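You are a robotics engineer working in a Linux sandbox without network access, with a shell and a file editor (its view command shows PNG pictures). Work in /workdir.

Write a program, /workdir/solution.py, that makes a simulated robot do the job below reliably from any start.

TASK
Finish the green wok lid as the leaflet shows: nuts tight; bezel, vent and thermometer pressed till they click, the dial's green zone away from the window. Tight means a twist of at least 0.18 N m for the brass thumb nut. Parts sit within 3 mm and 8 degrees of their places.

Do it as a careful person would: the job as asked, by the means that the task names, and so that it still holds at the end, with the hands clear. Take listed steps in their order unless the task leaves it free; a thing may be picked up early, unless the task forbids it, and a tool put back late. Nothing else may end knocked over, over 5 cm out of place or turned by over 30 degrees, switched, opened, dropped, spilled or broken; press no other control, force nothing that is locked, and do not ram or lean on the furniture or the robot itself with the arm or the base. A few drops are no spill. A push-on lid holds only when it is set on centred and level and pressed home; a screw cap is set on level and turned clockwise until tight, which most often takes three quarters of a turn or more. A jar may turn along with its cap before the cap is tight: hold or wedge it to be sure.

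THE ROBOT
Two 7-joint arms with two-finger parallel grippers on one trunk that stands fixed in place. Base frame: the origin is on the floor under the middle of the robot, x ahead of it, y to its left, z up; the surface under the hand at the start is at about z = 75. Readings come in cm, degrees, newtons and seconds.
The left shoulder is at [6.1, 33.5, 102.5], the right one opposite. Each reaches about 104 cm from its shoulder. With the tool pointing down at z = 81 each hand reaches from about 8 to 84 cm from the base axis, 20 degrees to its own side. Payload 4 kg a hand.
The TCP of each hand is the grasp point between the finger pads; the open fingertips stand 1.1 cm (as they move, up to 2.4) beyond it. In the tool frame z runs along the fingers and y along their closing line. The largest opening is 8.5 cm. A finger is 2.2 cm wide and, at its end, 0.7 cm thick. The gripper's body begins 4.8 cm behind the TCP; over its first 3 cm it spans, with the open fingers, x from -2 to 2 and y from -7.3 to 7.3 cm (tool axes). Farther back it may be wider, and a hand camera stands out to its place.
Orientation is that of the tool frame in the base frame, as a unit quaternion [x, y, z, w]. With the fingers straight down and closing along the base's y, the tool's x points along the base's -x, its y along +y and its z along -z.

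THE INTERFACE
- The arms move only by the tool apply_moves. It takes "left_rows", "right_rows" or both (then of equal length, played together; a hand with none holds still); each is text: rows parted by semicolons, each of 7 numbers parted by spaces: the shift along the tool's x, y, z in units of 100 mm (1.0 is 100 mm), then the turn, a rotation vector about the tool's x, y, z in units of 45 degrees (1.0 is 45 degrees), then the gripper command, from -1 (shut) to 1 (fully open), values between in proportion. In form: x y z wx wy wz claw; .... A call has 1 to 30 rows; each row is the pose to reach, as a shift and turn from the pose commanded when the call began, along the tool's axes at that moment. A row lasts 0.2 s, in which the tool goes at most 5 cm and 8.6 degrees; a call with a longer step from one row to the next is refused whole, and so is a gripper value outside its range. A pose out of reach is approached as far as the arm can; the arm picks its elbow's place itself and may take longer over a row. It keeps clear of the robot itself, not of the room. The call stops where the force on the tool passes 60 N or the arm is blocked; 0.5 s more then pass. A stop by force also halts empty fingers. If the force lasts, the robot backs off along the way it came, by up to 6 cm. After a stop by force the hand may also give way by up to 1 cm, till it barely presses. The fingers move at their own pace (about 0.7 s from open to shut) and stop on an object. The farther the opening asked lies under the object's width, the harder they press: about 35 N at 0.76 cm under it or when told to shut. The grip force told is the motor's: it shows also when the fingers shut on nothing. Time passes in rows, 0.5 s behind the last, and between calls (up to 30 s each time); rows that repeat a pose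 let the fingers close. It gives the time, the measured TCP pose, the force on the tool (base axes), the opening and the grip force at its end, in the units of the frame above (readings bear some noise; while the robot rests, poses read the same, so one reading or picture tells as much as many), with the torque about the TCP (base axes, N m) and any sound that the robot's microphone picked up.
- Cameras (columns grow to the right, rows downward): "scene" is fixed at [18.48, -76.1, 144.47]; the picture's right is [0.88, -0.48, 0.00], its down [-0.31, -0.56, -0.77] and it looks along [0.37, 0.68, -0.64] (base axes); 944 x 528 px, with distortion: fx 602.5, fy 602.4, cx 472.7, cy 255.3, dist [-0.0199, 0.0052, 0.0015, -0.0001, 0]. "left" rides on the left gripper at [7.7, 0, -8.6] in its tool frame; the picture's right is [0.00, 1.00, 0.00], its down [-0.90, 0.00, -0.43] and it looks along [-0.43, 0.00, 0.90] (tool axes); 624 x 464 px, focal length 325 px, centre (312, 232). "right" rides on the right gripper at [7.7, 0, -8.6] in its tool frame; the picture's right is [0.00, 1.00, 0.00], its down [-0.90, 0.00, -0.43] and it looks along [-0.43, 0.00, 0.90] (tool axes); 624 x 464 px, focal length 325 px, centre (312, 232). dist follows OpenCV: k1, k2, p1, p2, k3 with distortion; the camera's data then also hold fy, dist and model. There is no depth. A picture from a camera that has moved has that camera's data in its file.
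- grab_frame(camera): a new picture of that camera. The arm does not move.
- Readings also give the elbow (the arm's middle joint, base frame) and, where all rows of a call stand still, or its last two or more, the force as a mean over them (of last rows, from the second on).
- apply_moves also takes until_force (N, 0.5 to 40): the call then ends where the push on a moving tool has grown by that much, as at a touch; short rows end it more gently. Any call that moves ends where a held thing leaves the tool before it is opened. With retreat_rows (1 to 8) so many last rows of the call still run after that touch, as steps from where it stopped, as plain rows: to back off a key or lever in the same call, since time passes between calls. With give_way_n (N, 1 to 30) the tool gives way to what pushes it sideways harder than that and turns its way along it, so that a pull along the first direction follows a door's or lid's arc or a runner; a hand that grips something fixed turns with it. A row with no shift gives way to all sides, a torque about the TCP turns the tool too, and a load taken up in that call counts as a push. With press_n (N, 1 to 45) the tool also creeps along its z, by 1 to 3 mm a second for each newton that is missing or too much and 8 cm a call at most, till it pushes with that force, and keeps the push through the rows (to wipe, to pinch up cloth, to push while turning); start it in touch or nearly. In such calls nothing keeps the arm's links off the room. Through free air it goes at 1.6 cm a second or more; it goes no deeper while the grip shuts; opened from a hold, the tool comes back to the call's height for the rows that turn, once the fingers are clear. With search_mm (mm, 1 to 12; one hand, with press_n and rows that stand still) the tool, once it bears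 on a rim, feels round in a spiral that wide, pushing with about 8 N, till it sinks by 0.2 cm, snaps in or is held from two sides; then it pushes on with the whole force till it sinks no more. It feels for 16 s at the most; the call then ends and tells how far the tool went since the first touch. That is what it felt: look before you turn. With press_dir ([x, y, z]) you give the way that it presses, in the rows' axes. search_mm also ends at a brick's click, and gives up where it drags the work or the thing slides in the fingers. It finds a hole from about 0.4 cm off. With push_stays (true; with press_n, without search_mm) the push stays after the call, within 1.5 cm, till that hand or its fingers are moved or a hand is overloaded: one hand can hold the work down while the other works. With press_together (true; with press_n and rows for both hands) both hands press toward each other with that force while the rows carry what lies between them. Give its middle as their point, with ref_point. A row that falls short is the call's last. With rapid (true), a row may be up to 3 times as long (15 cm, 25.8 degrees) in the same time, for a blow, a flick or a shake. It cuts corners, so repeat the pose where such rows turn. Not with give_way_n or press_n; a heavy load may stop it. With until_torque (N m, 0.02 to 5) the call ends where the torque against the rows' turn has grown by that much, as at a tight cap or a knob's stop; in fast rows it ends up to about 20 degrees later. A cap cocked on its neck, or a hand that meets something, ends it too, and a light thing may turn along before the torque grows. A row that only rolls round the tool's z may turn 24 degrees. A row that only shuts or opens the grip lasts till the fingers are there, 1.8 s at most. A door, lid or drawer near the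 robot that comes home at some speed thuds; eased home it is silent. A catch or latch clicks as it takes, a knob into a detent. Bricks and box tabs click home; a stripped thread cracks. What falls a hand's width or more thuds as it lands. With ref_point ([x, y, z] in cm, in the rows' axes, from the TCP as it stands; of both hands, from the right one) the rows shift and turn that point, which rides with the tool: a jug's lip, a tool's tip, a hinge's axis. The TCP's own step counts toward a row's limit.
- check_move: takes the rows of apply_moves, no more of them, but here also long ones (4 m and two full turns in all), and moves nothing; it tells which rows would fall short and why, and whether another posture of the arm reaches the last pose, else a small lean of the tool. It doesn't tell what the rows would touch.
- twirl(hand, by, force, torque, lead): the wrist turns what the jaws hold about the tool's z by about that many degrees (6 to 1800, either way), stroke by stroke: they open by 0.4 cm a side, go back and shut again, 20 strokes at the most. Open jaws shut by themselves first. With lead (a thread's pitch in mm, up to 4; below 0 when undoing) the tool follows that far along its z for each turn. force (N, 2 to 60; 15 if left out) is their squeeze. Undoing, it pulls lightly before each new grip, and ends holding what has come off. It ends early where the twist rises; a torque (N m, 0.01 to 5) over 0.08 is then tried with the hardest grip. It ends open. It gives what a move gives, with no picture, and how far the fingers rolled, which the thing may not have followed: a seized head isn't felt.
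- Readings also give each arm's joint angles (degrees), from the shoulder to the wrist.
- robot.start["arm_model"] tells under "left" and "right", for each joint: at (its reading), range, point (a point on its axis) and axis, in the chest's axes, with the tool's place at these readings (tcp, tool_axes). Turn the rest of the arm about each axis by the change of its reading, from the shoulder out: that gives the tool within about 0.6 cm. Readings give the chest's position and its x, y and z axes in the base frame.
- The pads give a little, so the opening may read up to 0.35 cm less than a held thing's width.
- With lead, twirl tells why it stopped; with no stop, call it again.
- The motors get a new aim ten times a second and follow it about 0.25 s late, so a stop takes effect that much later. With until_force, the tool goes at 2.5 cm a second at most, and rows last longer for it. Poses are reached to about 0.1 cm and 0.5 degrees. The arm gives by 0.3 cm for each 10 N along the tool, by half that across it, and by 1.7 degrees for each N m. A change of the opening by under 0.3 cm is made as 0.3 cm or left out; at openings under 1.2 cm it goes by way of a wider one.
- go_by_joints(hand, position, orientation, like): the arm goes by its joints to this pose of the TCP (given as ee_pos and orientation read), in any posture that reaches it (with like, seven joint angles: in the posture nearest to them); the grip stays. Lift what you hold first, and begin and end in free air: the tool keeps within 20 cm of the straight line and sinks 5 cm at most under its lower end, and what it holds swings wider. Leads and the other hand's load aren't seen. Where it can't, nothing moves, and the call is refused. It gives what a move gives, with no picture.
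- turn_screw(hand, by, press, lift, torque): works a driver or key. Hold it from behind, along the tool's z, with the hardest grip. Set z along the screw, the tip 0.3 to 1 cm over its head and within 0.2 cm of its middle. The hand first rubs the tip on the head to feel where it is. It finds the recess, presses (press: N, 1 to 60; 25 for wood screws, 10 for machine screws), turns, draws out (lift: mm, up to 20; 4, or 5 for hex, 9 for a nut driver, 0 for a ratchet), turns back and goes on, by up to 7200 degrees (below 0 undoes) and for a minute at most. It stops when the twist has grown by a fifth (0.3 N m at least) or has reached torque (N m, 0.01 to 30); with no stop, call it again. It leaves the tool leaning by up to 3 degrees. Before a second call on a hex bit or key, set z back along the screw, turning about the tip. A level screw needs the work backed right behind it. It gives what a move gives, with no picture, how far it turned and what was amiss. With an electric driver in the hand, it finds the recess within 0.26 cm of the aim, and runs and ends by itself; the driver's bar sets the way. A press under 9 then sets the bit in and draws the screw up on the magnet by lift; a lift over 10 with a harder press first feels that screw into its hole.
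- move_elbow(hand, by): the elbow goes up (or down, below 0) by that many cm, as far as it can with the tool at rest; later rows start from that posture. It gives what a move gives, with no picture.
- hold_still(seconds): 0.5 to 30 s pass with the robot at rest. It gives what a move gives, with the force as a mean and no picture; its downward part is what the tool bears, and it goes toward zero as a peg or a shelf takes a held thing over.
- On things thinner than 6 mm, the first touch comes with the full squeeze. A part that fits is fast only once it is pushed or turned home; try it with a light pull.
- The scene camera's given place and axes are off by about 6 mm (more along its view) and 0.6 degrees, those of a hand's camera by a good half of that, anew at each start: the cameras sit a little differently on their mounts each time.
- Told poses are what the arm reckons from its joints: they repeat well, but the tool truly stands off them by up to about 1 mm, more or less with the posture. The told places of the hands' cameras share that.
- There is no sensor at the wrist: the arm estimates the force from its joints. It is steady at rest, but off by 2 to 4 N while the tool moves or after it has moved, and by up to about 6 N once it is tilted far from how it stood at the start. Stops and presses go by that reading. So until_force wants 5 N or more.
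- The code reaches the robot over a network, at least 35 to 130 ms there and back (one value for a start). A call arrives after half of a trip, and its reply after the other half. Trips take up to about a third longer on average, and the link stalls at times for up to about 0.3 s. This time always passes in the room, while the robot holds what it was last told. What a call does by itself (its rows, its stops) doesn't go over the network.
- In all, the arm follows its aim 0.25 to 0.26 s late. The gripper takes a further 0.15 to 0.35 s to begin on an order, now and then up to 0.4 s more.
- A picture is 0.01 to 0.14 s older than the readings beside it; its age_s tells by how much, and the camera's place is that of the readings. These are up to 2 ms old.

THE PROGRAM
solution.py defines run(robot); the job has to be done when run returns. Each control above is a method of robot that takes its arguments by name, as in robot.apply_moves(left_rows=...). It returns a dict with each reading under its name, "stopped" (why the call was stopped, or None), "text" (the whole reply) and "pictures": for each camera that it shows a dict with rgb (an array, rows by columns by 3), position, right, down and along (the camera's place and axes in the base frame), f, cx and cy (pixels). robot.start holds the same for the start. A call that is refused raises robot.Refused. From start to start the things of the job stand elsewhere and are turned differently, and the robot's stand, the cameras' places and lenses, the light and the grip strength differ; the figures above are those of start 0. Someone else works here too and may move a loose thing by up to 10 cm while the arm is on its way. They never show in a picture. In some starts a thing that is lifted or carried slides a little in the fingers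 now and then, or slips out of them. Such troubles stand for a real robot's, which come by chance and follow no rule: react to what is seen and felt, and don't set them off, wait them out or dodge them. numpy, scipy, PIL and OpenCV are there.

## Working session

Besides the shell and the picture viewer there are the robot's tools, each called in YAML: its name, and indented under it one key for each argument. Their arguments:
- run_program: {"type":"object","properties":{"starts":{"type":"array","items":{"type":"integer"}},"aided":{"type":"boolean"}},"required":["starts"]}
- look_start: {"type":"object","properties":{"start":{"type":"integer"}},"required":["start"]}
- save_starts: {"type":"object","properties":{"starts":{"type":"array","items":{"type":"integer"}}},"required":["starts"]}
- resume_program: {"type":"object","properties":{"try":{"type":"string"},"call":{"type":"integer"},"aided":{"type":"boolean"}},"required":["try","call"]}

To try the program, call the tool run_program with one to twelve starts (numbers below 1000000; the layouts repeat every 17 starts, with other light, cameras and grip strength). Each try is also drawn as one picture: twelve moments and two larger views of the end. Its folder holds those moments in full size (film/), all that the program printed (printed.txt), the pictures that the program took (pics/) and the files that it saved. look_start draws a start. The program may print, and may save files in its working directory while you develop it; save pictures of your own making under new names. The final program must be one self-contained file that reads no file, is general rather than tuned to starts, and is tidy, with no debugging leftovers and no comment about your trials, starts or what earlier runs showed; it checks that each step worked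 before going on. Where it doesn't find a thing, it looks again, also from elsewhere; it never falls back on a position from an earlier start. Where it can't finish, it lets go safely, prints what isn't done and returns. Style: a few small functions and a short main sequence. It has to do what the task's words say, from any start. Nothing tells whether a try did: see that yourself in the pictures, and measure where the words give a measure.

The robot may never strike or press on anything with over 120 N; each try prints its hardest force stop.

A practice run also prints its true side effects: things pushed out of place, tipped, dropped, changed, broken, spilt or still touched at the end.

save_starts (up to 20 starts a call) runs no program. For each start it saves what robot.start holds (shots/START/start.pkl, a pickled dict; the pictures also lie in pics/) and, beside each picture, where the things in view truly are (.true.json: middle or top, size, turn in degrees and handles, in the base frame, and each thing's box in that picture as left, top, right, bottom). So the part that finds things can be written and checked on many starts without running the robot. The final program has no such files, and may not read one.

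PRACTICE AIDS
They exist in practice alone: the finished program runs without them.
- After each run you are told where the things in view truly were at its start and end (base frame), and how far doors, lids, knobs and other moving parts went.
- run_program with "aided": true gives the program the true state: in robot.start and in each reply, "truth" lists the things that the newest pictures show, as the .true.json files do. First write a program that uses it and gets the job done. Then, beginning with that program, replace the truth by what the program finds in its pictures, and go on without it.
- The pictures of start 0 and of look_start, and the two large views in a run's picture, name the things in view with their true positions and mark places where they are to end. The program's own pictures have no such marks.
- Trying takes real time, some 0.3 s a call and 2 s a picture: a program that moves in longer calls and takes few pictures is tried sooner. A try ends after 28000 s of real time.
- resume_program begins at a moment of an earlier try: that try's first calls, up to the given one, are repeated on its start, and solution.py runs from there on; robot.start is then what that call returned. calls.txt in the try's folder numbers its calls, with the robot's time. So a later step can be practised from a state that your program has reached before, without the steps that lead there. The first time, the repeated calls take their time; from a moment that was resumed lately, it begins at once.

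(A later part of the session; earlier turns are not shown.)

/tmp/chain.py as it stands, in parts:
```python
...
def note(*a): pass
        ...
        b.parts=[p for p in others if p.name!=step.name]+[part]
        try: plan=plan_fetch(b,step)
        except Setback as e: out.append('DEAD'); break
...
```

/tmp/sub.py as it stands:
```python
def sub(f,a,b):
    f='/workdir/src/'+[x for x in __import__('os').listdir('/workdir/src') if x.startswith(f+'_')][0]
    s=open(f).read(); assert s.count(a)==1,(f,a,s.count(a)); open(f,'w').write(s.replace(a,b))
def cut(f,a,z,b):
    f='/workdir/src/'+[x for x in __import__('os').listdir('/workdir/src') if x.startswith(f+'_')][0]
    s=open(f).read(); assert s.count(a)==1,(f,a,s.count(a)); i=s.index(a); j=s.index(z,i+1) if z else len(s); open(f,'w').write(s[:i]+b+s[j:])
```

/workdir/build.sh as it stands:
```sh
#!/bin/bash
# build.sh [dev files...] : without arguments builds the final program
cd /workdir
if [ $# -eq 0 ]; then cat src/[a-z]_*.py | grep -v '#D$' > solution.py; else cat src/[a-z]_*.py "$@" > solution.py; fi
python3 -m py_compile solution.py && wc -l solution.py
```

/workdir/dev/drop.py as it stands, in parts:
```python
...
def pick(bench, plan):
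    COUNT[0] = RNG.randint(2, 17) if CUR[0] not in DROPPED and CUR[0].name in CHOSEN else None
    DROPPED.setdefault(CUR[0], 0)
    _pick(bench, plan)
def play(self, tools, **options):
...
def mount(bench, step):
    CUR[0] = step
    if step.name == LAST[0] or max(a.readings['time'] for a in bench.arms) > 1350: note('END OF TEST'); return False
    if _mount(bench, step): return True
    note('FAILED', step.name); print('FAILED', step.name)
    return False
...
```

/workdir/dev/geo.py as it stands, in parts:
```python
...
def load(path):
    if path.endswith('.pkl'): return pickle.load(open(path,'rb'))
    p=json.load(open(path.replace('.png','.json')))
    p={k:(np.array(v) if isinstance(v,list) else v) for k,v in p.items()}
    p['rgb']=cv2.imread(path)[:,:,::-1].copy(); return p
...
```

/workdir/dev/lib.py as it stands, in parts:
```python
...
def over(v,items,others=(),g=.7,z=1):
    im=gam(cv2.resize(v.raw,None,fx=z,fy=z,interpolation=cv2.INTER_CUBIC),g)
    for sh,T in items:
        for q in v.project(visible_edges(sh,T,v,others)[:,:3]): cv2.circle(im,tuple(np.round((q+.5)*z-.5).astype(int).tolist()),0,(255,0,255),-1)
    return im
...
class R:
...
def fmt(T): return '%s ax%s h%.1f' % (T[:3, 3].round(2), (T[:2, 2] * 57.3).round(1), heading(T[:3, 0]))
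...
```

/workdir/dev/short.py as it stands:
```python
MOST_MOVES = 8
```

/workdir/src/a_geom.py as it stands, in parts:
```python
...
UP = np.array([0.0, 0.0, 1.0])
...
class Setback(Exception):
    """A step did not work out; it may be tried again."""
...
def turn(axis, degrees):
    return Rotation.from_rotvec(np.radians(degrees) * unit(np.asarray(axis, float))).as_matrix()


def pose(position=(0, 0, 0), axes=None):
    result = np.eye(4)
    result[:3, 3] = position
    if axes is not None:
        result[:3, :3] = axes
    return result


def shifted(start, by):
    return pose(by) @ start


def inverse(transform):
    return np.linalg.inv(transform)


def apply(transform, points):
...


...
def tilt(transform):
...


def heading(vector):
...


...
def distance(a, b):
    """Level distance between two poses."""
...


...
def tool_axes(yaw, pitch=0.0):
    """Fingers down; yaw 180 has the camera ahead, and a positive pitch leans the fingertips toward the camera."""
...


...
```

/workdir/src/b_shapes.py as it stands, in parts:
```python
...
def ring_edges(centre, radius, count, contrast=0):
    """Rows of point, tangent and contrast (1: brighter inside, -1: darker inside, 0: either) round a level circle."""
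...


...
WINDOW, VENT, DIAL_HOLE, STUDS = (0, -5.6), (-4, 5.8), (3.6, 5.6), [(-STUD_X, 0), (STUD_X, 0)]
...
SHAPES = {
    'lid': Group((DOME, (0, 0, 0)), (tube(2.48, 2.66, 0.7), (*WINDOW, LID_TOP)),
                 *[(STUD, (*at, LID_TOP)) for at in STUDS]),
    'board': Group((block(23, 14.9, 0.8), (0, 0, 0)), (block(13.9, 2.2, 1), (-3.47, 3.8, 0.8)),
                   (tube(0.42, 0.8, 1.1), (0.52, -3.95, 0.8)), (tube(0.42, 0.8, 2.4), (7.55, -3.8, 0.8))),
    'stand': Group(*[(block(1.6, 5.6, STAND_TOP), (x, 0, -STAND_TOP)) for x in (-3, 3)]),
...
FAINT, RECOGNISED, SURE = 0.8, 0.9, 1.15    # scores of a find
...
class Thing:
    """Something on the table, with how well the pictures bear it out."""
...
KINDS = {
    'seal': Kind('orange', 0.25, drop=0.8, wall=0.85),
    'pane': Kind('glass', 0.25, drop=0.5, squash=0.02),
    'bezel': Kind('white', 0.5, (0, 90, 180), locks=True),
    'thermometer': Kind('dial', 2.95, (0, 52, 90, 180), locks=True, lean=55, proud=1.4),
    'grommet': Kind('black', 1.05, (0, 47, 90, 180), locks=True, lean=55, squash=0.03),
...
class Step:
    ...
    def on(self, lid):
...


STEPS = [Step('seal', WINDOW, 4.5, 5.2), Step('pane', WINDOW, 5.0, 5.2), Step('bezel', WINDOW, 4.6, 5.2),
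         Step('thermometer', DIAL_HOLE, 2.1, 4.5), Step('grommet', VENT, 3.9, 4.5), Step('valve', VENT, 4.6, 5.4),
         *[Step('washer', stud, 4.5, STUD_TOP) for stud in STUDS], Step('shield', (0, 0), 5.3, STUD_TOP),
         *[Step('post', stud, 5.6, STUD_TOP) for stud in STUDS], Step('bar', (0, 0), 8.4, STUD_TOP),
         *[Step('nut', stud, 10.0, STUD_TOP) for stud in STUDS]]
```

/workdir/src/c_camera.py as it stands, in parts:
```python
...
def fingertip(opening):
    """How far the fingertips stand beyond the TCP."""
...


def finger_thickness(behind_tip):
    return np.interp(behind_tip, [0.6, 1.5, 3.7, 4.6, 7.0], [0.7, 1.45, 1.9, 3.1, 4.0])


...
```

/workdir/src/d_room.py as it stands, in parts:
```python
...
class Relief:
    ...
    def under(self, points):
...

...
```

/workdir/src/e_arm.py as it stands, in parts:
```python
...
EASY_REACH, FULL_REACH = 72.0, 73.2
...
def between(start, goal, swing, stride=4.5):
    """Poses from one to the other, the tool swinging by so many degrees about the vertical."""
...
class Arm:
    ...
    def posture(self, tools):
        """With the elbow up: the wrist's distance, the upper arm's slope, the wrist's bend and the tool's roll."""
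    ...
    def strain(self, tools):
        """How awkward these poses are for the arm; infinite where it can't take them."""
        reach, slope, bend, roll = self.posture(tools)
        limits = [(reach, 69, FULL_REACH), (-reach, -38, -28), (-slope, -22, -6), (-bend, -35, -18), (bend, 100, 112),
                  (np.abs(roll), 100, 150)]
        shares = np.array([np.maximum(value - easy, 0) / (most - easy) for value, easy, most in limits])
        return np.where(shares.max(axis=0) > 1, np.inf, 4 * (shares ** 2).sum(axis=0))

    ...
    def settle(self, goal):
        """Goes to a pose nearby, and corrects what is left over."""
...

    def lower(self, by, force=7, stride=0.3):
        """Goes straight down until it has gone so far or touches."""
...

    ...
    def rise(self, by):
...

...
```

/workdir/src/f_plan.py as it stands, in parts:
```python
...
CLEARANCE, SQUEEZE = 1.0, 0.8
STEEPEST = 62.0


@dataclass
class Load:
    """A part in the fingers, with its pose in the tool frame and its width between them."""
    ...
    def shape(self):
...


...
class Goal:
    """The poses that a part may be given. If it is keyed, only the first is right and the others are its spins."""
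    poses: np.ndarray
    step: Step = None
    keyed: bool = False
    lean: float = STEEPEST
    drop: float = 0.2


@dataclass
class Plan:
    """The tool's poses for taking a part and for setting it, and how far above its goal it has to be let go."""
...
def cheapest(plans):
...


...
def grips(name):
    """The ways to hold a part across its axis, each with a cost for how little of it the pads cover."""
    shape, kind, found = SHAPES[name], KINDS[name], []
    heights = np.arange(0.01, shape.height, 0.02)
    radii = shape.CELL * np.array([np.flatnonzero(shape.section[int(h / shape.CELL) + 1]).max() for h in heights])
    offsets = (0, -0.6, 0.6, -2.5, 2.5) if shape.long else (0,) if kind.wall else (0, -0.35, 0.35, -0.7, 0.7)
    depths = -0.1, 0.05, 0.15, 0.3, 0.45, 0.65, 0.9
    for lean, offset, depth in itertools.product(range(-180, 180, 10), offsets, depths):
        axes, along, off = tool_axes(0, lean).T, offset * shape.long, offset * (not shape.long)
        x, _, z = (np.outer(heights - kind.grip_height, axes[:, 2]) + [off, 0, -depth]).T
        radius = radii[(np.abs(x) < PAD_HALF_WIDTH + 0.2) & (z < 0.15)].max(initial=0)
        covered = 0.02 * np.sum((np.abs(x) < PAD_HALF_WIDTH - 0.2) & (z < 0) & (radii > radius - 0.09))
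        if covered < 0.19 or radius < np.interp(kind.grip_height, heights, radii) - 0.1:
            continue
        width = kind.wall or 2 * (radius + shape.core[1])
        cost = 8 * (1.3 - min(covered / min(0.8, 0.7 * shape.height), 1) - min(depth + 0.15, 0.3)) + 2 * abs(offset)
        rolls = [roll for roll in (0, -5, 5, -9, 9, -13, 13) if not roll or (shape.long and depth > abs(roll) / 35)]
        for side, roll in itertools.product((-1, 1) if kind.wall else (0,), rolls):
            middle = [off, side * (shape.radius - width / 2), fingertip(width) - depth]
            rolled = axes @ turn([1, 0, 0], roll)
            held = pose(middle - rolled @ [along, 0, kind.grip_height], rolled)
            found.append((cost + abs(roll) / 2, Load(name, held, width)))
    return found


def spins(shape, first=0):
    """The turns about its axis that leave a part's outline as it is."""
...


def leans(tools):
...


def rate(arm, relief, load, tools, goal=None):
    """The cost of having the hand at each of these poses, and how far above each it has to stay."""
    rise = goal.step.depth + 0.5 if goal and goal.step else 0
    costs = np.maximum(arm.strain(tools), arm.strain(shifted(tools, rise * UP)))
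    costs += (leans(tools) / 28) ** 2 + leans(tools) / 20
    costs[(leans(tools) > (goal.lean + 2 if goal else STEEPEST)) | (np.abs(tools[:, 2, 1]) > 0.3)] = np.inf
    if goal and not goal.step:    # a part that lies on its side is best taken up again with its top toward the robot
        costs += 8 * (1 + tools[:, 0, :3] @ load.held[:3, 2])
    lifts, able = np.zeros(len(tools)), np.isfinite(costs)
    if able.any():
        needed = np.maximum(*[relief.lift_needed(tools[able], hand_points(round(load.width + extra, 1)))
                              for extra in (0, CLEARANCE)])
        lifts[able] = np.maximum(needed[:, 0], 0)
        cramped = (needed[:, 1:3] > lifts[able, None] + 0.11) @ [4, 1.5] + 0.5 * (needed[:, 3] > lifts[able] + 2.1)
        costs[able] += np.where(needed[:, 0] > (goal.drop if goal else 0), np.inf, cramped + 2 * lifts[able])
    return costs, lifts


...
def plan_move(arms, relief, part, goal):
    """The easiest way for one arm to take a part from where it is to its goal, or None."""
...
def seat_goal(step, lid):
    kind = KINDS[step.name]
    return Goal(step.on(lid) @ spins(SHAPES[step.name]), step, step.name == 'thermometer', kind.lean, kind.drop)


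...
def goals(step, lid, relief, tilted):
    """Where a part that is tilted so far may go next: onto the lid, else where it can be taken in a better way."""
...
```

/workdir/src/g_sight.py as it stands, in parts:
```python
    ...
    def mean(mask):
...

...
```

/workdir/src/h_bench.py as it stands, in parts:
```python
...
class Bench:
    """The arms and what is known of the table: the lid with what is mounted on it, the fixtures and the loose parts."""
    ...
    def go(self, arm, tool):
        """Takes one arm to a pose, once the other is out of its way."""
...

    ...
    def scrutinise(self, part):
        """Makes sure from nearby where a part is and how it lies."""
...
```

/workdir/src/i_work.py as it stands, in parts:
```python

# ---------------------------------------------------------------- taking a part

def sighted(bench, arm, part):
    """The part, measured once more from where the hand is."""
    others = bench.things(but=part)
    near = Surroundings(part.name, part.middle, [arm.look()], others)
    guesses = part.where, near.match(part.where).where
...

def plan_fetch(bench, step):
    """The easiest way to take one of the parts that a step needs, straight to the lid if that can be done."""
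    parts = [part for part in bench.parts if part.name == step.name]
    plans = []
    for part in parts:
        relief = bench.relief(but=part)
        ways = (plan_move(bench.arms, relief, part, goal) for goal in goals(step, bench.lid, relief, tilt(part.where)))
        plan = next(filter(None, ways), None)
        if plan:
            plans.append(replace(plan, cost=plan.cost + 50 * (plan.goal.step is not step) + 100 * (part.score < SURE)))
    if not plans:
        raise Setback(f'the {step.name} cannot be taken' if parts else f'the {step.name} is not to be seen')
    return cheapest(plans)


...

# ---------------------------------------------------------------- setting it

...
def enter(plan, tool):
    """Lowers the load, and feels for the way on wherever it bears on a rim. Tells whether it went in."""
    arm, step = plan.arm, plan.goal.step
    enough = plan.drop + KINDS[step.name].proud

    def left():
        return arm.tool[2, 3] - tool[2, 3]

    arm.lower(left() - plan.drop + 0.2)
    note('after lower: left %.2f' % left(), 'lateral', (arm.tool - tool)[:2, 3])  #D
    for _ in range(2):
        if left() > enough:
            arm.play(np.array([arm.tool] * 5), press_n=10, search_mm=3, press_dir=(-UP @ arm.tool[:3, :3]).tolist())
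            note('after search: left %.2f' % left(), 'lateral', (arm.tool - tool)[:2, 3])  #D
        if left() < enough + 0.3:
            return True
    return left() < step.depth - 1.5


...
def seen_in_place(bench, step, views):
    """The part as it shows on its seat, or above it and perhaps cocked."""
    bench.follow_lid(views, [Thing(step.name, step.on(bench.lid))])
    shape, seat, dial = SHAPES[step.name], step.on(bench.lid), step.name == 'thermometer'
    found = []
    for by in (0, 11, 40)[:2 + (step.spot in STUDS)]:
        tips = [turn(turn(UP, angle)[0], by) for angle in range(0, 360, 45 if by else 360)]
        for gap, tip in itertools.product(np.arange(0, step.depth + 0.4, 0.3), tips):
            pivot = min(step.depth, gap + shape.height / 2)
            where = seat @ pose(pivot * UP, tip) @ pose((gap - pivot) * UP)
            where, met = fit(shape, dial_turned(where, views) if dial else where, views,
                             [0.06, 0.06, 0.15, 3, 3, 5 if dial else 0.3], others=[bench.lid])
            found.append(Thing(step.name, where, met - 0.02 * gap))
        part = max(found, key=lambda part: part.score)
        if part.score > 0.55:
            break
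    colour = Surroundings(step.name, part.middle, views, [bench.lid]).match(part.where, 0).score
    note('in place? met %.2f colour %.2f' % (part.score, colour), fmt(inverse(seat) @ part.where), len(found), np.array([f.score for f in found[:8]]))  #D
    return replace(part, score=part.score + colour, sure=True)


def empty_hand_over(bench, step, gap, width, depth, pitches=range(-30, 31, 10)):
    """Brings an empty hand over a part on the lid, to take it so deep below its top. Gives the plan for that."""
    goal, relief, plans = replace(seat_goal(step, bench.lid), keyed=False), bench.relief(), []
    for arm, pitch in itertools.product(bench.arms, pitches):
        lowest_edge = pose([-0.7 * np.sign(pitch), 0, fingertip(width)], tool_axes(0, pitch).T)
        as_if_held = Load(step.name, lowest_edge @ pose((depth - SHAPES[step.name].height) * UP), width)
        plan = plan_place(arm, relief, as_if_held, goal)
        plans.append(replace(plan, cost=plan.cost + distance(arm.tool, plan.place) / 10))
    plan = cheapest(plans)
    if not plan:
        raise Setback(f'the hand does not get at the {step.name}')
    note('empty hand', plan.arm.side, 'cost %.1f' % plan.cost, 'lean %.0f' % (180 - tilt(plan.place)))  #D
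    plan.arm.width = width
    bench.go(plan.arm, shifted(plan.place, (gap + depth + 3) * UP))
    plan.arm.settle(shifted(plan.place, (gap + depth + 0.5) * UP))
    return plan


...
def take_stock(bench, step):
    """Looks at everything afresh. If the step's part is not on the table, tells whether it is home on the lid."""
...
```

```bash
cd /workdir; cat > /tmp/e1.py <<'E'
exec(open('/tmp/sub.py').read())
# A
sub('e',"""        reach, slope, bend, roll = self.posture(tools)
        limits = [(reach, 69, FULL_REACH), (-reach, -38, -28), (-slope, -22, -6), (-bend, -35, -18), (bend, 100, 112),
                  (np.abs(roll), 100, 150)]
""","""        reach, slope, bend, roll = self.posture(tools)
        toward_other_arm = -self.sign * tools[:, 1, 3]
        limits = [(reach, 69, FULL_REACH), (-reach, -38, -28), (-slope, -22, -6), (-bend, -35, -18), (bend, 100, 112),
                  (np.abs(roll), 100, 150), (toward_other_arm, 20, 28)]
""")
# B
sub('f',"np.where(needed[:, 0] > (goal.drop if goal else 0), np.inf,","np.where(needed[:, 0] > (goal.drop if goal else GRAZE), np.inf,")
sub('f',"STEEPEST = 62.0\n","STEEPEST = 62.0\nGRAZE = 0.06    # so much of the gap under the fingertips may be given up to take a thin part\n")
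# C
sub('f',"    depths = -0.1, 0.05, 0.15, 0.3, 0.45, 0.65, 0.9\n","    depths = (-0.45, -0.3) * shape.long + (-0.1, 0.05, 0.15, 0.3, 0.45, 0.65, 0.9)\n")
# F
sub('f',"""    drop: float = 0.2

""","""    drop: float = 0.2
    proud: float = 0.3

""")
sub('f',"""    kind = KINDS[step.name]
    return Goal(step.on(lid) @ spins(SHAPES[step.name]), step, step.name == 'thermometer', kind.lean, kind.drop)
""","""    kind, poses = KINDS[step.name], step.on(lid) @ spins(SHAPES[step.name])
    return Goal(poses, step, step.name == 'thermometer', kind.lean, kind.drop, kind.proud)
""")
sub('f',"keyed=False)\n    for rest","keyed=False, proud=0.3)\n    for rest")
sub('i',"    enough = plan.drop + KINDS[step.name].proud\n","    enough = plan.drop + plan.goal.proud\n")
sub('i',"(0, 11, 40)[:2 + (step.spot in STUDS)]","(0, 11, 40)[:2 + (step.spot != WINDOW)]")
# D, E
cut('i',"def plan_fetch(bench, step):","# ---------------------------------------------------------------- setting it",'''def plan_fetch(bench, step, part):
    """The easiest way to take a part that a step needs, straight to the lid if that can be done; or None."""
    relief = bench.relief(but=part)
    ways = (plan_move(bench.arms, relief, part, goal) for goal in goals(step, bench.lid, relief, tilt(part.where)))
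    plan = next(filter(None, ways), None)
    return plan and replace(plan, cost=plan.cost + 50 * (plan.goal.step is not step) + 100 * (part.score < SURE))


def plan_nudge(bench, part):
    """The easiest push with shut fingers against a part's flank that has free room ahead of it, or None."""
    relief, points, plans = bench.relief(but=part), apply(part.where, part.shape.points), []
    bottom, top = points[:, 2].min(), points[:, 2].max()
    for way in ring_edges(0, 1, 24)[:, :3]:
        flank = ((part.middle - points) @ way).max()
        ahead = relief.under(points + np.multiply.outer([1, 2, 3], way)[:, None])[..., 1:3]
        crowding = np.clip(ahead - bottom - 0.2, 0, 1).mean()
        start = [*(part.middle - (flank + 1.2) * way)[:2], max(top - 0.6, bottom + 0.12)]
        for arm, side, pitch in itertools.product(bench.arms, (-90, 90), (-30, 0, 30)):
            tool = pose(start, tool_axes(heading(way) + side, pitch)) @ inverse(lowest_edge(0, pitch))
            tools = between(tool, shifted(tool, NUDGE * way), 0, 0.5)
            cost = rate(arm, relief, Load(part.name, pose(), 0), tools)[0].max() + flank + 40 * crowding
            plans.append(Plan(cost, arm, None, None, tools[-1], 0, tool, part))
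    return cheapest(plans)


def nudge(bench, step, part):
    """Pushes a part that can't be taken as it lies a little way off, or over."""
    plan = plan_nudge(bench, part) if distance(part.where, step.on(bench.lid)) > 1 else None
    if plan:
        note('nudge', plan.arm.side, 'cost %.1f' % plan.cost, fmt(part.where), plan.pick[:3, 3], plan.place[:3, 3])  #D
        plan.arm.width = 0
        bench.go(plan.arm, shifted(plan.pick, 4 * UP))
        plan.arm.settle(shifted(plan.pick, 1.5 * UP))
        plan.arm.lower(1.5)
        plan.arm.play(between(plan.arm.tool, plan.place, 0, 0.3), until_force=7)
        plan.arm.rise(4)


def fetch(bench, step):
    """Gets a part for the step into one of the hands."""
    for _ in range(5):
        parts = [part for part in bench.parts if part.name == step.name]
        if not parts:
            raise Setback(f'the {step.name} is not to be seen')
        plan = cheapest(plan_fetch(bench, step, part) for part in parts)
        part = plan.part if plan else parts[0]
        if plan and part.sure: note('===== fetch', step.name, plan.arm.side, 'cost %.1f' % plan.cost, 'from', fmt(plan.part.where), 'held', fmt(plan.load.held), 'leans %.0f %.0f' % (leans(plan.pick), leans(plan.place)))  #D
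        if not part.sure:
            bench.scrutinise(part)
        elif plan:
            pick(bench, plan)
        else:
            nudge(bench, step, part)
            raise Setback(f'the {step.name} could not be taken as it lay')
        if bench.holder:
            return bench.holder
    raise Setback(f'the {step.name} is not made out')


''')
sub('i',"""        lowest_edge = pose([-0.7 * np.sign(pitch), 0, fingertip(width)], tool_axes(0, pitch).T)
        as_if_held = Load(step.name, lowest_edge @ pose((depth - SHAPES[step.name].height) * UP), width)
""","""        as_if_held = Load(step.name, lowest_edge(width, pitch) @ pose((depth - SHAPES[step.name].height) * UP), width)
""")
sub('c',"def finger_thickness(",'''def lowest_edge(opening, pitch):
    """In the frame of a tool that leans so far, an upright frame at the fingertips' lowest edge."""
    return pose([-0.7 * np.sign(pitch), 0, fingertip(opening)], tool_axes(0, pitch).T)


def finger_thickness(''')
sub('i',"tool = pose(start, tool_axes(heading(way) + side, pitch)) @ inverse(lowest_edge(0, pitch))","tool = pose(start, turn(UP, heading(way) + side)) @ inverse(lowest_edge(0, pitch))")
sub('i',"# ---------------------------------------------------------------- taking a part\n\n","# ---------------------------------------------------------------- taking a part\n\nNUDGE = 3.5    # how far the fingers go to push a part free\n\n\n")
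E
python3 /tmp/e1.py; sed -i 's/try: plan=plan_fetch(b,step)/plan=plan_fetch(b,step,part)/; s/        except Setback as e: out.append(.DEAD.); break/        if not plan: out.append("DEAD"); break/' /tmp/chain.py; nproc; for s in 1 2 3 4; do python3 /tmp/chain.py $s 21 > /tmp/ch$s.txt 2>&1 & done; wait; cat /tmp/ch?.txt | cut -c1-170
```

```text
2
8 bezel 90 [69.  3.] 29 l3:90@180(0/0) r21:0@-23(40/50) r6:seat(0/0) 19s
8 bezel 180 [42. -8.] -17 r14:90@150(40/50) r20:seat(60/30) 12s
8 thermometer 52 [79. 39.] 171 l5:hole(12/40) r1:seat(0/0) 8s
4 thermometer 90 [ 56. -37.] 141 r13:hole(40/50) r4:seat(10/10) 11s
13 thermometer 180 [43. 27.] 156 r15:90@160(50/40) r11:hole(41/50) r0:seat(0/0) 13s
14 grommet 47 [ 71. -26.] -161 r9:seat(18/30) 4s
6 grommet 90 [40. 30.] -140 l24:0@-124(31/60) l1:seat(0/0) 5s
3 grommet 180 [36. 12.] 169 r16:90@180(50/40) l20:seat(40/50) 17s
7 valve 40 [ 48. -24.] 140 r5:seat(40/0) 9s
14 valve 90 [71. 39.] -36 l10:40@-150(14/40) l6:seat(30/10) 13s
0 valve 180 [37. 15.] -119 r15:90@-160(60/30) l19:seat(40/50) 12s
8 washer 90 [72. 32.] 148 l18:seat(61/30) 1s
4 post 100 [ 70. -24.] -151 r23:0@157(41/60) l2:seat(0/0) 6s
4 post 180 [39. 27.] -31 l15:100@-150(20/60) l22:0@90(40/60) l2:seat(0/0) 16s
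2 bar 90 [ 53. -42.] 4 DEAD 3s
6 nut 90 [ 55. -33.] 138 r21:0@39(40/50) r1:seat(0/0) 5s
13 nut 180 [74. 11.] -158 r14:90@160(50/40) l21:0@-54(40/50) l1:seat(0/0) 18s
6 bezel 90 [ 39. -20.] -175 l19:seat(61/30) 1s
2 bezel 180 [ 42. -10.] 62 r14:90@150(40/50) r19:seat(60/30) 12s
11 thermometer 52 [ 45. -18.] 23 l5:hole(22/30) r1:seat(0/0) 8s
12 thermometer 90 [61. 40.] -171 l12:hole(41/50) l0:seat(0/0) 1s
14 bezel 90 [49. 26.] -57 r20:seat(60/30) 0s
4 bezel 180 [ 38. -19.] 147 l13:90@180(50/40) r21:seat(61/30) 5s
5 thermometer 52 [43. -6.] 151 r5:hole(34/20) l9:seat(0/0) 23s
9 thermometer 90 [ 41. -25.] -132 r6:52@180(10/38) l14:seat(62/10) 34s
8 thermometer 180 [55. 33.] 131 l15:90@180(50/40) r11:hole(41/50) r0:seat(0/0) 11s
11 grommet 47 [ 40. -39.] 163 r15:seat(15/40) 2s
9 grommet 90 [76. 28.] 49 l9:47@-150(14/33) l7:seat(37/10) 25s
7 grommet 180 [37. 28.] -54 r17:90@180(50/40) l20:seat(40/50) 10s
4 valve 40 [46. 16.] 110 r6:seat(21/20) 7s
7 valve 90 [ 38. -17.] -116 l8:40@-150(30/20) l4:seat(40/0) 21s
4 valve 180 [ 37. -17.] -86 l14:90@180(60/30) r19:seat(40/50) 12s
13 washer 90 [38. -9.] 42 l1:90@180(0/0) r23:0@33(30/60) r1:seat(0/0) 19s
13 post 100 [ 36. -30.] -14 r22:0@-121(40/60) r3:seat(0/0) 11s
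8 post 180 [49. 34.] -104 l17:100@-150(40/40) l25:0@48(40/60) r3:seat(0/0) 16s
4 bar 90 [45.  5.] -173 DEAD 3s
1 nut 90 [ 39. -26.] 74 r21:0@43(40/50) r1:seat(0/0) 6s
1 nut 180 [76. 31.] -164 l14:90@180(60/30) r21:0@101(40/50) r1:seat(0/0) 6s
11 bezel 90 [38. 40.] 131 l23:0@18(41/50) r7:seat(0/0) 5s
16 bezel 180 [47. 10.] 49 r14:90@150(30/60) r19:seat(61/30) 4s
1 thermometer 52 [56. 26.] -153 r8:seat(43/10) 3s
12 thermometer 90 [63. 39.] -74 l11:hole(41/50) l0:seat(0/0) 1s
13 bezel 90 [43. 20.] -49 r24:seat(61/30) 1s
1 bezel 180 [37. 17.] 45 r14:90@170(40/50) r21:seat(61/30) 4s
4 thermometer 52 [ 68. -24.] -151 r6:hole(43/10) l8:seat(20/20) 12s
1 thermometer 90 [41. 29.] 52 l12:hole(40/50) r1:seat(0/0) 3s
15 thermometer 180 [42. 17.] 15 r13:90@160(50/40) r11:hole(41/50) r0:seat(0/0) 12s
8 grommet 47 [ 74. -19.] 112 r16:seat(38/10) 5s
6 grommet 90 [ 63. -25.] -25 r21:0@158(31/60) r1:seat(0/0) 5s
6 grommet 180 [43. 39.] 135 l23:90@-130(40/50) r23:0@167(31/60) r1:seat(0/0) 12s
16 valve 40 [79. 24.] -166 l7:seat(20/20) 4s
10 valve 90 [ 38. -11.] -59 r20:seat(40/50) 1s
4 valve 180 [45. 30.] -44 l15:90@-150(40/50) l18:seat(40/50) 7s
3 washer 90 [ 60. -25.] 88 r0:90@180(0/0) r23:0@-41(40/50) r2:seat(10/10) 30s
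10 post 100 [ 53. -40.] 100 r22:0@129(40/60) r2:seat(0/0) 7s
2 post 180 [45. 20.] 50 r13:100@180(50/30) l22:0@167(40/60) l2:seat(0/0) 14s
16 bar 90 [ 40. -28.] 95 DEAD 3s
6 nut 90 [45. 36.] -2 l20:0@-144(30/60) r1:seat(0/0) 3s
14 nut 180 [ 48. -13.] -9 l14:90@180(60/30) r21:0@-18(40/50) r1:seat(0/0) 20s
2 bezel 90 [44. 22.] -112 l22:0@-140(40/50) l6:seat(0/0) 28s
5 bezel 180 [ 36. -37.] 60 r17:90@170(40/50) r21:seat(61/30) 5s
9 thermometer 52 [ 73. -22.] 151 r20:seat(42/10) 6s
12 thermometer 90 [48. 17.] 21 l11:hole(41/50) l0:seat(0/0) 2s
12 bezel 90 [58. 40.] -61 l22:0@-95(30/60) l6:seat(0/0) 10s
16 bezel 180 [44. 31.] 106 l16:90@-150(40/50) l19:seat(61/30) 3s
5 thermometer 52 [ 77. -27.] 129 r24:seat(62/10) 3s
15 thermometer 90 [67. 37.] 150 l12:hole(41/50) r1:seat(0/0) 4s
1 thermometer 180 [46. 16.] -173 r14:90@150(40/50) r12:hole(40/50) r1:seat(0/0) 12s
2 grommet 47 [44. -3.] 40 r8:seat(17/30) 4s
16 grommet 90 [46. 39.] -132 l23:0@-155(31/60) l1:seat(0/0) 5s
2 grommet 180 [53. 20.] -75 r16:90@180(50/40) l19:seat(40/50) 15s
5 valve 40 [ 53. -13.] -100 r8:seat(22/20) 8s
15 valve 90 [75. 35.] -6 l16:40@-130(0/50) l5:seat(40/0) 11s
16 valve 180 [ 58. -36.] 162 r16:90@160(50/40) l19:seat(40/50) 15s
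1 washer 90 [ 39. -10.] 83 r19:seat(61/30) 2s
2 post 100 [ 40. -30.] 160 r2:100@180(10/0) l22:0@167(40/60) l2:seat(0/0) 13s
1 post 180 [76. 26.] -154 l13:100@180(50/30) r23:0@-100(40/60) r2:seat(0/0) 13s
11 bar 90 [ 36. -18.] 91 DEAD 3s
10 nut 90 [ 57. -33.] -127 r22:0@-176(40/50) r1:seat(0/0) 7s
5 nut 180 [ 70. -37.] -166 r14:90@180(50/40) l21:0@37(40/50) l1:seat(0/0) 15s
16 bezel 90 [40. 37.] -3 l22:0@49(40/50) l6:seat(0/0) 11s
16 bezel 180 [77. 23.] 47 l13:90@180(50/40) l1:90@180(10/10) l1:90@180(10/10) l1:90@180(10/10) l1:90@180(10/10) l1:90@180(10/10) LOOP 24s
16 thermometer 52 [ 71. -36.] -117 r7:seat(52/0) 7s
0 thermometer 90 [50. 12.] -168 l11:hole(41/50) r4:seat(10/10) 9s
```

```bash
cd /workdir; cat dev/mkresume.py; for s in 85 86 87 91 92 95 97 93 99; do echo "== $s"; grep -n -E "TESTDROP|SETBACK" -B1 runs/018_start$s/log.txt | grep -E "#[0-9]+|TESTDROP|SETBACK" | cut -c1-110 | tail -14 | head -14; done | head -150
```

```text
"""mkresume.py RUN n_done x y h 'code' : dev build that goes on from a moment of RUN; code sees bench, step"""
exec(open('dev/lib.py').read())
run,n,x,y,h,code=sys.argv[1:7]
b=Bench(R(load(f'runs/{run}/start.pkl')))
lit={a.side:(a.mount.tolist(),a.shoulder.tolist()) for a in b.arms}
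open('dev/resume.py','w').write(f'''
LIT={lit!r}
def _init(self, robot, side):
    self.robot, self.side, self.readings = robot, side, robot.start
    self.sign = 1 if side == 'left' else -1
    self.mount, self.shoulder = map(np.array, LIT[side]); self.width = self.opening
    self.load, self.locked = None, 0
Arm.__init__ = _init
def run(robot):
    bench = Bench(robot); bench.done = STEPS[:{n}]; step = STEPS[min({n}, 13)]; left, right = bench.arms
    bench.lid = Thing('lid', pose([{x}, {y}, 75], turn(UP, {h})), 1, bench.assembly)
'''+''.join('    '+l+'\n' for l in code.split('\n')))
os.system('./build.sh dev/short.py dev/resume.py dev/head.py')
== 85
312-  #164 t405 apply left_rows=5 [ 45.36 -22.78  91.79] F [0. 1. 0.] Tz -0.10 w2.48/0 q [ 36  61 -52  46  39 
313:TESTDROP post
314:SETBACK post the post was let fall for the test
390-  #208 t513 apply right_rows=9 [ 57.96 -27.4   92.37] F [ 1. -0. -0.] Tz 0.19 w2.34/0 q [  0  36  -9  80  
391:TESTDROP post
392:SETBACK post the post was let fall for the test
464-  #250 t611 apply right_rows=12 [64.82 -6.15 91.98] F [ 0.  1. -1.] Tz 0.14 w3.39/0 q [  22   53   -7   46
465:TESTDROP bar
466:SETBACK bar the bar was let fall for the test
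503:SETBACK bar the bar cannot be taken
541:SETBACK bar the bar cannot be taken
579:SETBACK bar the bar cannot be taken
617:SETBACK bar the bar cannot be taken
656:SETBACK bar the bar cannot be taken
== 86
60:TESTDROP washer
61:SETBACK washer the washer was let fall for the test
114-  #53 t157 apply right_rows=21 [ 58.95 -14.7   96.53] F [ 0. -1.  1.] Tz 0.03 w3.61/0 q [ 25  62   5  25  
115:SETBACK washer the right arm did not get through: it fell short
179-  #84 t237 apply right_rows=24 until_force=7 [ 60.08 -16.29  87.58] F [ 1. -1.  1.] Tz 0.12 w1.75/0 q [  4
180:SETBACK washer the washer has left the fingers
241-  #114 t317 apply right_rows=15 [63.41 -9.76 91.31] F [ 2. -1.  0.] Tz 0.06 w4.03/0 q [ 10  52 -31  55  25
242:TESTDROP shield
243:SETBACK shield the shield was let fall for the test
283:SETBACK shield the shield cannot be taken
327:SETBACK shield the shield cannot be taken
372:SETBACK shield the shield cannot be taken
412:SETBACK shield the shield cannot be taken
457:SETBACK shield the shield cannot be taken
== 87
52-  #27 t85 apply right_rows=13 [67.93  0.4  90.52] F [ 3. -2.  0.] Tz -0.01 w3.20/0 q [ 22  54 -19  49  17  
53:TESTDROP washer
54:SETBACK washer the washer was let fall for the test
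144-  #78 t216 apply right_rows=6 [ 60.15 -13.56  81.97] F [ 4. -4.  0.] Tz 0.16 w3.17/0 q [-39  80 -62  86   
145:TESTDROP washer
146:SETBACK washer the washer was let fall for the test
225-  #122 t336 apply right_rows=14 [68.3   1.64 91.78] F [ 2. -1.  1.] Tz 0.08 w4.00/0 q [ 24  65 -31  26  31
226:TESTDROP shield
227:SETBACK shield the shield was let fall for the test
263:SETBACK shield the shield cannot be taken
300:SETBACK shield the shield cannot be taken
336:SETBACK shield the shield cannot be taken
371:SETBACK shield the shield cannot be taken
407:SETBACK shield the shield cannot be taken
== 91
467-  #246 t644 apply left_rows=5 [55.61  2.66 91.55] F [-0.  2.  1.] Tz -0.09 w2.35/0 q [  1  48 -56  79  42 
468:TESTDROP post
469:SETBACK post the post was let fall for the test
519-  #275 t722 apply right_rows=6 [ 75.56 -11.15  82.54] F [-1.  0. -1.] Tz -0.06 w2.48/0 q [ 10  66 -30  42 
520:TESTDROP post
521:SETBACK post the post was let fall for the test
594-  #318 t819 apply right_rows=17 [50.61 -1.32 92.44] F [-0. -1. -2.] Tz -0.07 w3.40/0 q [ 17  37 -36  86  3
595:TESTDROP bar
596:SETBACK bar the bar was let fall for the test
634:SETBACK bar the bar cannot be taken
670:SETBACK bar the bar cannot be taken
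701:SETBACK bar the bar cannot be taken
739:SETBACK bar the bar cannot be taken
776:SETBACK bar the bar cannot be taken
== 92
51-  #27 t82 apply right_rows=6 [ 53.04 -17.39  90.58] F [-0. -2.  0.] Tz 0.07 w3.20/0 q [  9  34 -16  89  10 
52:TESTDROP washer
53:SETBACK washer the washer was let fall for the test
134-  #70 t185 apply right_rows=18 [48.92  5.87 91.95] F [-1. -1. -2.] Tz -0.35 w3.24/0 q [  20   40  -22   80
135:TESTDROP washer
136:SETBACK washer the washer was let fall for the test
223-  #118 t294 apply right_rows=4 [49.23  0.77 89.66] F [ 0. -2.  0.] Tz -0.06 w4.04/0 q [ 13  49 -49  76  36
224:TESTDROP shield
225:SETBACK shield the shield was let fall for the test
261:SETBACK shield the shield cannot be taken
298:SETBACK shield the shield cannot be taken
340:SETBACK shield the shield cannot be taken
380:SETBACK shield the shield cannot be taken
417:SETBACK shield the shield cannot be taken
== 95
117-  #63 t135 apply left_rows=5 [60.6  -6.19 83.96] F [ 1.  1. -1.] Tz -0.21 w6.64/0 q [ 29  48 -15  79  25  
118:TESTDROP bezel
119:SETBACK bezel the bezel was let fall for the test
190-  #100 t233 apply left_rows=12 [63.95 -4.12 92.6 ] F [ 1.  0. -0.] Tz 0.00 w4.60/0 q [ 23  53 -25  50  20 
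191:TESTDROP thermometer
192:SETBACK thermometer the thermometer was let fall for the test
274:SETBACK thermometer the thermometer is not on its place
319:SETBACK thermometer the thermometer is not to be seen
365:SETBACK thermometer the thermometer is not to be seen
412:SETBACK thermometer the thermometer is not where it seemed to be
457:SETBACK thermometer the thermometer is not to be seen
== 97
112-  #62 t131 apply left_rows=15 [63.05  2.93 89.92] F [-1.  0.  0.] Tz -0.07 w6.63/0 q [ 19  56 -26  48  22 
113:TESTDROP bezel
114:SETBACK bezel the bezel was let fall for the test
210-  #117 t258 apply left_rows=6 [63.01 23.72 92.34] F [ 0. -1. -0.] Tz -0.02 w4.59/0 q [ -2  44 -23  67  17 
211:TESTDROP thermometer
212:SETBACK thermometer the thermometer was let fall for the test
256:SETBACK thermometer the thermometer cannot be taken
302:SETBACK thermometer the thermometer cannot be taken
347:SETBACK thermometer the thermometer cannot be taken
391:SETBACK thermometer the thermometer cannot be taken
437:SETBACK thermometer the thermometer cannot be taken
== 93
277:SETBACK thermometer the thermometer has left the fingers
413-  #235 t543 apply left_rows=4 [66.74 14.35 91.06] F [-1. -1. -1.] Tz -0.01 w3.04/0 q [ 10  45 -15  68  13 
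414:TESTDROP grommet
415:SETBACK grommet the grommet was let fall for the test
461-  #262 t610 apply left_rows=28 [60.55 15.92 90.97] F [-2.  0. -1.] Tz 0.06 w0.00/32 q [-13  42 -40  84  16
462:SETBACK grommet the grommet has left the fingers
508-  #288 t686 apply right_rows=16 [36.03 42.51 89.29] F [-0.  1.  0.] Tz -0.29 w3.43/0 q [  74   60  -17   6
509:SETBACK grommet the right arm did not get through: it fell short
553-  #314 t764 apply right_rows=16 [35.94 42.81 89.52] F [0. 1. 1.] Tz -0.13 w3.43/0 q [  73   60  -18   64  
554:SETBACK grommet the right arm did not get through: it fell short
598-  #340 t840 apply right_rows=16 [36.   42.84 89.51] F [ 2. -0.  0.] Tz 0.00 w3.43/0 q [  73   60  -18   64
599:SETBACK grommet the right arm did not get through: it fell short
646-  #366 t919 apply right_rows=16 [36.27 42.85 89.53] F [0. 0. 1.] Tz -0.23 w3.37/0 q [  74   60  -18   63  
647:SETBACK grommet the right arm did not get through: it fell short
== 99
126:SETBACK bezel the bezel was let fall for the test
223-  #126 t307 apply right_rows=6 [52.7  19.12 92.95] F [ 1.  1. -1.] Tz -0.08 w4.61/0 q [ 45  54 -14  44  17
224:TESTDROP thermometer
225:SETBACK thermometer the thermometer was let fall for the test
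267-  #146 t372 apply right_rows=3 [41.02 32.45 86.53] F [ 2.  1. -0.] Tz -0.47 w5.00/0 q [ 87  66  19  52  38
268:SETBACK thermometer the right arm did not get through: it fell short
307-  #165 t437 apply right_rows=25 [40.83 32.23 87.12] F [2. 2. 0.] Tz -0.75 w5.00/0 q [ 94  68  38  52  17  
308:SETBACK thermometer the right arm did not get through: it fell short
349-  #186 t504 apply right_rows=3 [41.05 32.41 86.61] F [2. 2. 0.] Tz -0.52 w5.00/0 q [ 89  66  25  52  32  5
350:SETBACK thermometer the right arm did not get through: it fell short
390-  #205 t568 apply right_rows=23 [40.97 32.4  87.31] F [1. 2. 0.] Tz -0.65 w5.00/0 q [ 94  68  38  52  17  
391:SETBACK thermometer the right arm did not get through: it fell short
432-  #225 t636 apply right_rows=25 [40.9  32.3  87.27] F [2. 0. 1.] Tz -0.30 w5.00/0 q [ 88  65  20  52  36  
433:SETBACK thermometer the right arm did not get through: it fell short
```

```bash
cd /workdir; cat dev/short.py; sed -n '248,252p' runs/018_start85/calls.txt | cut -c1-140; cat > dev/mkresume2.py <<'E'
"""mkresume2.py "[(RUN, call, done_slice, step_index), ...]" : dev build that goes on from several moments; it mounts that step"""
exec(open('dev/lib.py').read())
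import re
cfg={}
for run,call,done,idx in eval(sys.argv[1]):
    b=Bench(R(load(f'runs/{run}/start.pkl')))
    L=open(f'runs/{run}/log.txt').read().split('\n')
    k=[i for i,l in enumerate(L) if l.startswith(f'  #{call} ')][0]
    t=int(re.search(r' t(\d+) ',L[k]).group(1))
    l=[l for l in L[:k] if l.startswith(('survey lid','lid met'))][-1]
    x,y=map(float,re.search(r'\[ ?(\S+) +(\S+)',l).groups()); h=float(re.search(r' h(\S+)',l).group(1))
    cfg[t]=({a.side:(a.mount.tolist(),a.shoulder.tolist()) for a in b.arms},done,idx,(x,y,h))
    print(run,t,x,y,h)
open('dev/resume.py','w').write(f'''
CFG={cfg!r}
def _cfg(robot): return CFG[min(CFG, key=lambda t: abs(t - robot.start['time']))]
def _init(self, robot, side):
    self.robot, self.side, self.readings = robot, side, robot.start
    self.sign = 1 if side == 'left' else -1
    self.mount, self.shoulder = map(np.array, _cfg(robot)[0][side]); self.width = self.opening
    self.load, self.locked = None, 0
Arm.__init__ = _init
def run(robot):
    _, done, idx, (x, y, h) = _cfg(robot)
    bench = Bench(robot); bench.done = STEPS[slice(*done)]; step = STEPS[idx]
    bench.lid = Thing('lid', pose([x, y, 75], turn(UP, h)), 1, bench.assembly)
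    globals()['MOST_MOVES'] = 8
    print('RESULT', take_stock(bench, step) or mount(bench, step))
''')
os.system('./build.sh dev/resume.py dev/head.py')
E
python3 dev/mkresume2.py "[('018_start85',250,(6,11),11),('018_start91',318,(6,11),11),('018_start86',114,(6,8),8),('018_start92',118,(6,8),8),('018_start97',117,(0,3),3),('018_start95',144,(0,3),3)]"
```

```text
MOST_MOVES = 8
248 606.9 s apply_moves
249 607.0 s grab_frame
250 610.8 s apply_moves
251 615.6 s apply_moves
252 617.8 s apply_moves
1754 solution.py
018_start85 611 67.82 -5.95 -87.5
018_start91 819 50.65 1.78 -173.8
018_start86 317 60.5 -9.87 -88.9
018_start92 294 49.21 0.78 91.7
018_start97 258 64.3 5.0 -2.1
018_start95 350 60.81 -11.93 179.6
```

resume_program:
  try: "018_start85"
  call: 250
  aided: true

```text
start 85: the program ran to its end; ended at 815 s after 68 calls; force stops 0; side effects: none; picture: runs/019_start85/film.png
truly, at the start (base frame, cm): green wok lid middle [67.8, -6.0, 80.5], turned -88.0 degrees; orange window seal middle [57.8, 23.8, 77.0], turned -87.0 degrees; window pane middle [65.9, 23.3, 77.0], turned -90.0 degrees; heat shield middle [75.8, -31.5, 76.3], turned -90.0 degrees; beech lid bar middle [62.8, -36.2, 75.8], turned 125.0 degrees; white heat washer middle [52.8, -27.4, 75.4], turned 1.0 degrees; black lid post middle [42.7, -25.4, 76.4], turned 10.0 degrees; white heat washer middle [49.8, -3.5, 75.4], turned -142.0 degrees; black lid post middle [47.7, -43.6, 76.4], turned 78.0 degrees; window bezel middle [63.9, 33.5, 75.6], turned 136.0 degrees; black vent grommet middle [86.7, 28.9, 75.7], turned 127.0 degrees; red steam valve middle [60.6, 7.8, 76.0], turned 119.0 degrees; lid thermometer middle [45.1, 8.2, 76.8], turned -43.0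 degrees; brass thumb nut middle [53.6, -39.9, 75.7], turned 85.0 degrees; brass thumb nut middle [70.3, -24.7, 75.7], turned 132.0 degrees; eye nut middle [56.3, 44.4, 77.0], turned -90.0 degrees
truly, at the end (base frame, cm): green wok lid middle [67.8, -5.9, 80.5], turned -88.0 degrees; orange window seal middle [57.8, 23.8, 77.0], turned -87.0 degrees; window pane middle [65.9, 23.3, 77.0], turned -90.0 degrees; heat shield middle [67.8, -5.9, 80.4], turned -87.0 degrees; beech lid bar middle [67.7, -6.0, 84.2], turned -87.0 degrees; black lid post middle [67.6, -0.7, 82.0], turned 56.0 degrees; black lid post middle [68.1, -11.1, 82.0], turned 86.0 degrees; window bezel middle [63.9, 33.5, 75.6], turned 136.0 degrees; black vent grommet middle [86.7, 28.9, 75.7], turned 127.0 degrees; red steam valve middle [60.6, 7.8, 76.0], turned 119.0 degrees; lid thermometer middle [45.1, 8.2, 76.8], turned -43.0 degrees; brass thumb nut middle [53.6, -39.9, 75.7], turned 85.0 degrees; brass thumb nut middle [70.3, -24.7, 75.7], turned 132.0 degrees; eye nut middle [56.3, 51.2, 77.0], turned -90.0 degrees; eye nut middle [56.3, 58.0, 77.0], turned -90.0 degrees; eye nut middle [56.3, 44.4, 77.0], turned -90.0 degrees
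bar: the bar could not be taken as it lay
RESULT True
```

resume_program:
  try: "018_start97"
  call: 117
  aided: true

```text
start 97: the program ran to its end; ended at 490 s after 89 calls; force stops 0; side effects: none; picture: runs/020_start97/film.png
truly, at the start (base frame, cm): green wok lid middle [64.2, 5.0, 80.5], turned -2.0 degrees; orange window seal middle [58.1, 33.3, 77.0], turned -90.0 degrees; window pane middle [65.8, 33.4, 77.0], turned -85.0 degrees; heat shield middle [75.8, -21.5, 76.3], turned -90.0 degrees; beech lid bar middle [65.5, -18.0, 75.8], turned -99.0 degrees; white heat washer middle [57.1, -25.8, 75.4], turned -80.0 degrees; black lid post middle [53.6, -37.4, 76.4], turned 125.0 degrees; white heat washer middle [86.4, -18.0, 75.4], turned 159.0 degrees; black lid post middle [51.3, -31.6, 76.4], turned -86.0 degrees; window bezel middle [52.5, 43.5, 75.6], turned 17.0 degrees; black vent grommet middle [50.2, 28.6, 75.7], turned 104.0 degrees; red steam valve middle [68.1, 42.2, 76.0], turned 98.0 degrees; lid thermometer middle [62.2, 26.2, 77.6], turned 144.0 degrees; brass thumb nut middle [57.7, -14.8, 75.7], turned 166.0 degrees; brass thumb nut middle [73.5, -34.3, 75.7], turned -170.0 degrees; eye nut middle [56.3, 54.4, 77.0], turned -90.0 degrees
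truly, at the end (base frame, cm): green wok lid middle [64.3, 5.0, 80.5], turned -2.0 degrees; window pane middle [64.1, -0.6, 80.2], turned -117.0 degrees; heat shield middle [75.8, -21.5, 76.3], turned -90.0 degrees; beech lid bar middle [65.5, -18.0, 75.8], turned -99.0 degrees; white heat washer middle [57.1, -25.8, 75.4], turned -80.0 degrees; black lid post middle [53.6, -37.4, 76.4], turned 125.0 degrees; white heat washer middle [86.4, -18.0, 75.4], turned 159.0 degrees; black lid post middle [51.3, -31.6, 76.4], turned -86.0 degrees; window bezel middle [64.1, -0.6, 80.2], turned -12.0 degrees; black vent grommet middle [50.2, 28.6, 75.7], turned 104.0 degrees; red steam valve middle [68.1, 42.2, 76.0], turned 98.0 degrees; lid thermometer middle [68.1, 10.4, 78.9], turned -1.0 degrees; brass thumb nut middle [57.7, -14.8, 75.7], turned 166.0 degrees; brass thumb nut middle [73.5, -34.3, 75.7], turned -170.0 degrees; wok lid leaflet middle [92.6, 8.3, 88.3], turned -89.0 degrees
thermometer: the thermometer is not to be seen
RESULT True
```

resume_program:
  try: "018_start92"
  call: 118
  aided: true

```text
start 92: the program ran to its end; ended at 702 s after 143 calls; force stops 0; side effects: none; picture: runs/021_start92/film.png
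truly, at the start (base frame, cm): green wok lid middle [49.2, 0.8, 80.5], turned 92.0 degrees; orange window seal middle [58.1, 33.3, 77.0], turned -90.0 degrees; window pane middle [65.1, 33.1, 77.0], turned -96.0 degrees; heat shield middle [75.3, -21.4, 76.3], turned -91.0 degrees; beech lid bar middle [68.1, -19.6, 75.8], turned -93.0 degrees; white heat washer middle [54.9, -23.9, 75.4], turned -49.0 degrees; black lid post middle [58.6, -34.4, 76.4], turned 71.0 degrees; white heat washer middle [82.6, -26.3, 75.4], turned 77.0 degrees; black lid post middle [76.0, 3.0, 76.4], turned -25.0 degrees; window bezel middle [77.7, 29.7, 76.2], turned 145.0 degrees; black vent grommet middle [61.8, 41.1, 75.7], turned 67.0 degrees; red steam valve middle [77.2, 19.8, 76.0], turned 32.0 degrees; lid thermometer middle [68.7, 8.7, 76.8], turned -66.0 degrees; brass thumb nut middle [62.9, -23.3, 75.7], turned 74.0 degrees; brass thumb nut middle [66.5, -1.8, 75.7], turned 78.0 degrees
truly, at the end (base frame, cm): green wok lid middle [49.3, 0.8, 80.5], turned 92.0 degrees; orange window seal middle [58.1, 33.3, 77.0], turned -90.0 degrees; window pane middle [65.1, 33.1, 77.0], turned -96.0 degrees; heat shield middle [52.2, 0.9, 80.3], turned -89.0 degrees; beech lid bar middle [68.1, -19.6, 75.8], turned -93.0 degrees; white heat washer middle [49.4, -4.4, 79.9], turned -16.0 degrees; black lid post middle [58.6, -34.4, 76.4], turned 71.0 degrees; white heat washer middle [49.1, 6.0, 79.9], turned 123.0 degrees; black lid post middle [76.0, 3.0, 76.4], turned -25.0 degrees; window bezel middle [77.7, 29.7, 76.2], turned 145.0 degrees; black vent grommet middle [61.8, 41.1, 75.7], turned 67.0 degrees; red steam valve middle [77.2, 19.8, 76.0], turned 32.0 degrees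; brass thumb nut middle [62.9, -23.3, 75.7], turned 74.0 degrees; brass thumb nut middle [66.5, -1.8, 75.7], turned 78.0 degrees; eye nut middle [56.3, 54.4, 77.0], turned -90.0 degrees; eye nut middle [56.3, 68.0, 77.0], turned -90.0 degrees
shield: the fingers did not get the shield
shield: the shield could not be taken as it lay
shield: the shield could not be taken as it lay
shield: the shield could not be taken as it lay
RESULT False
```

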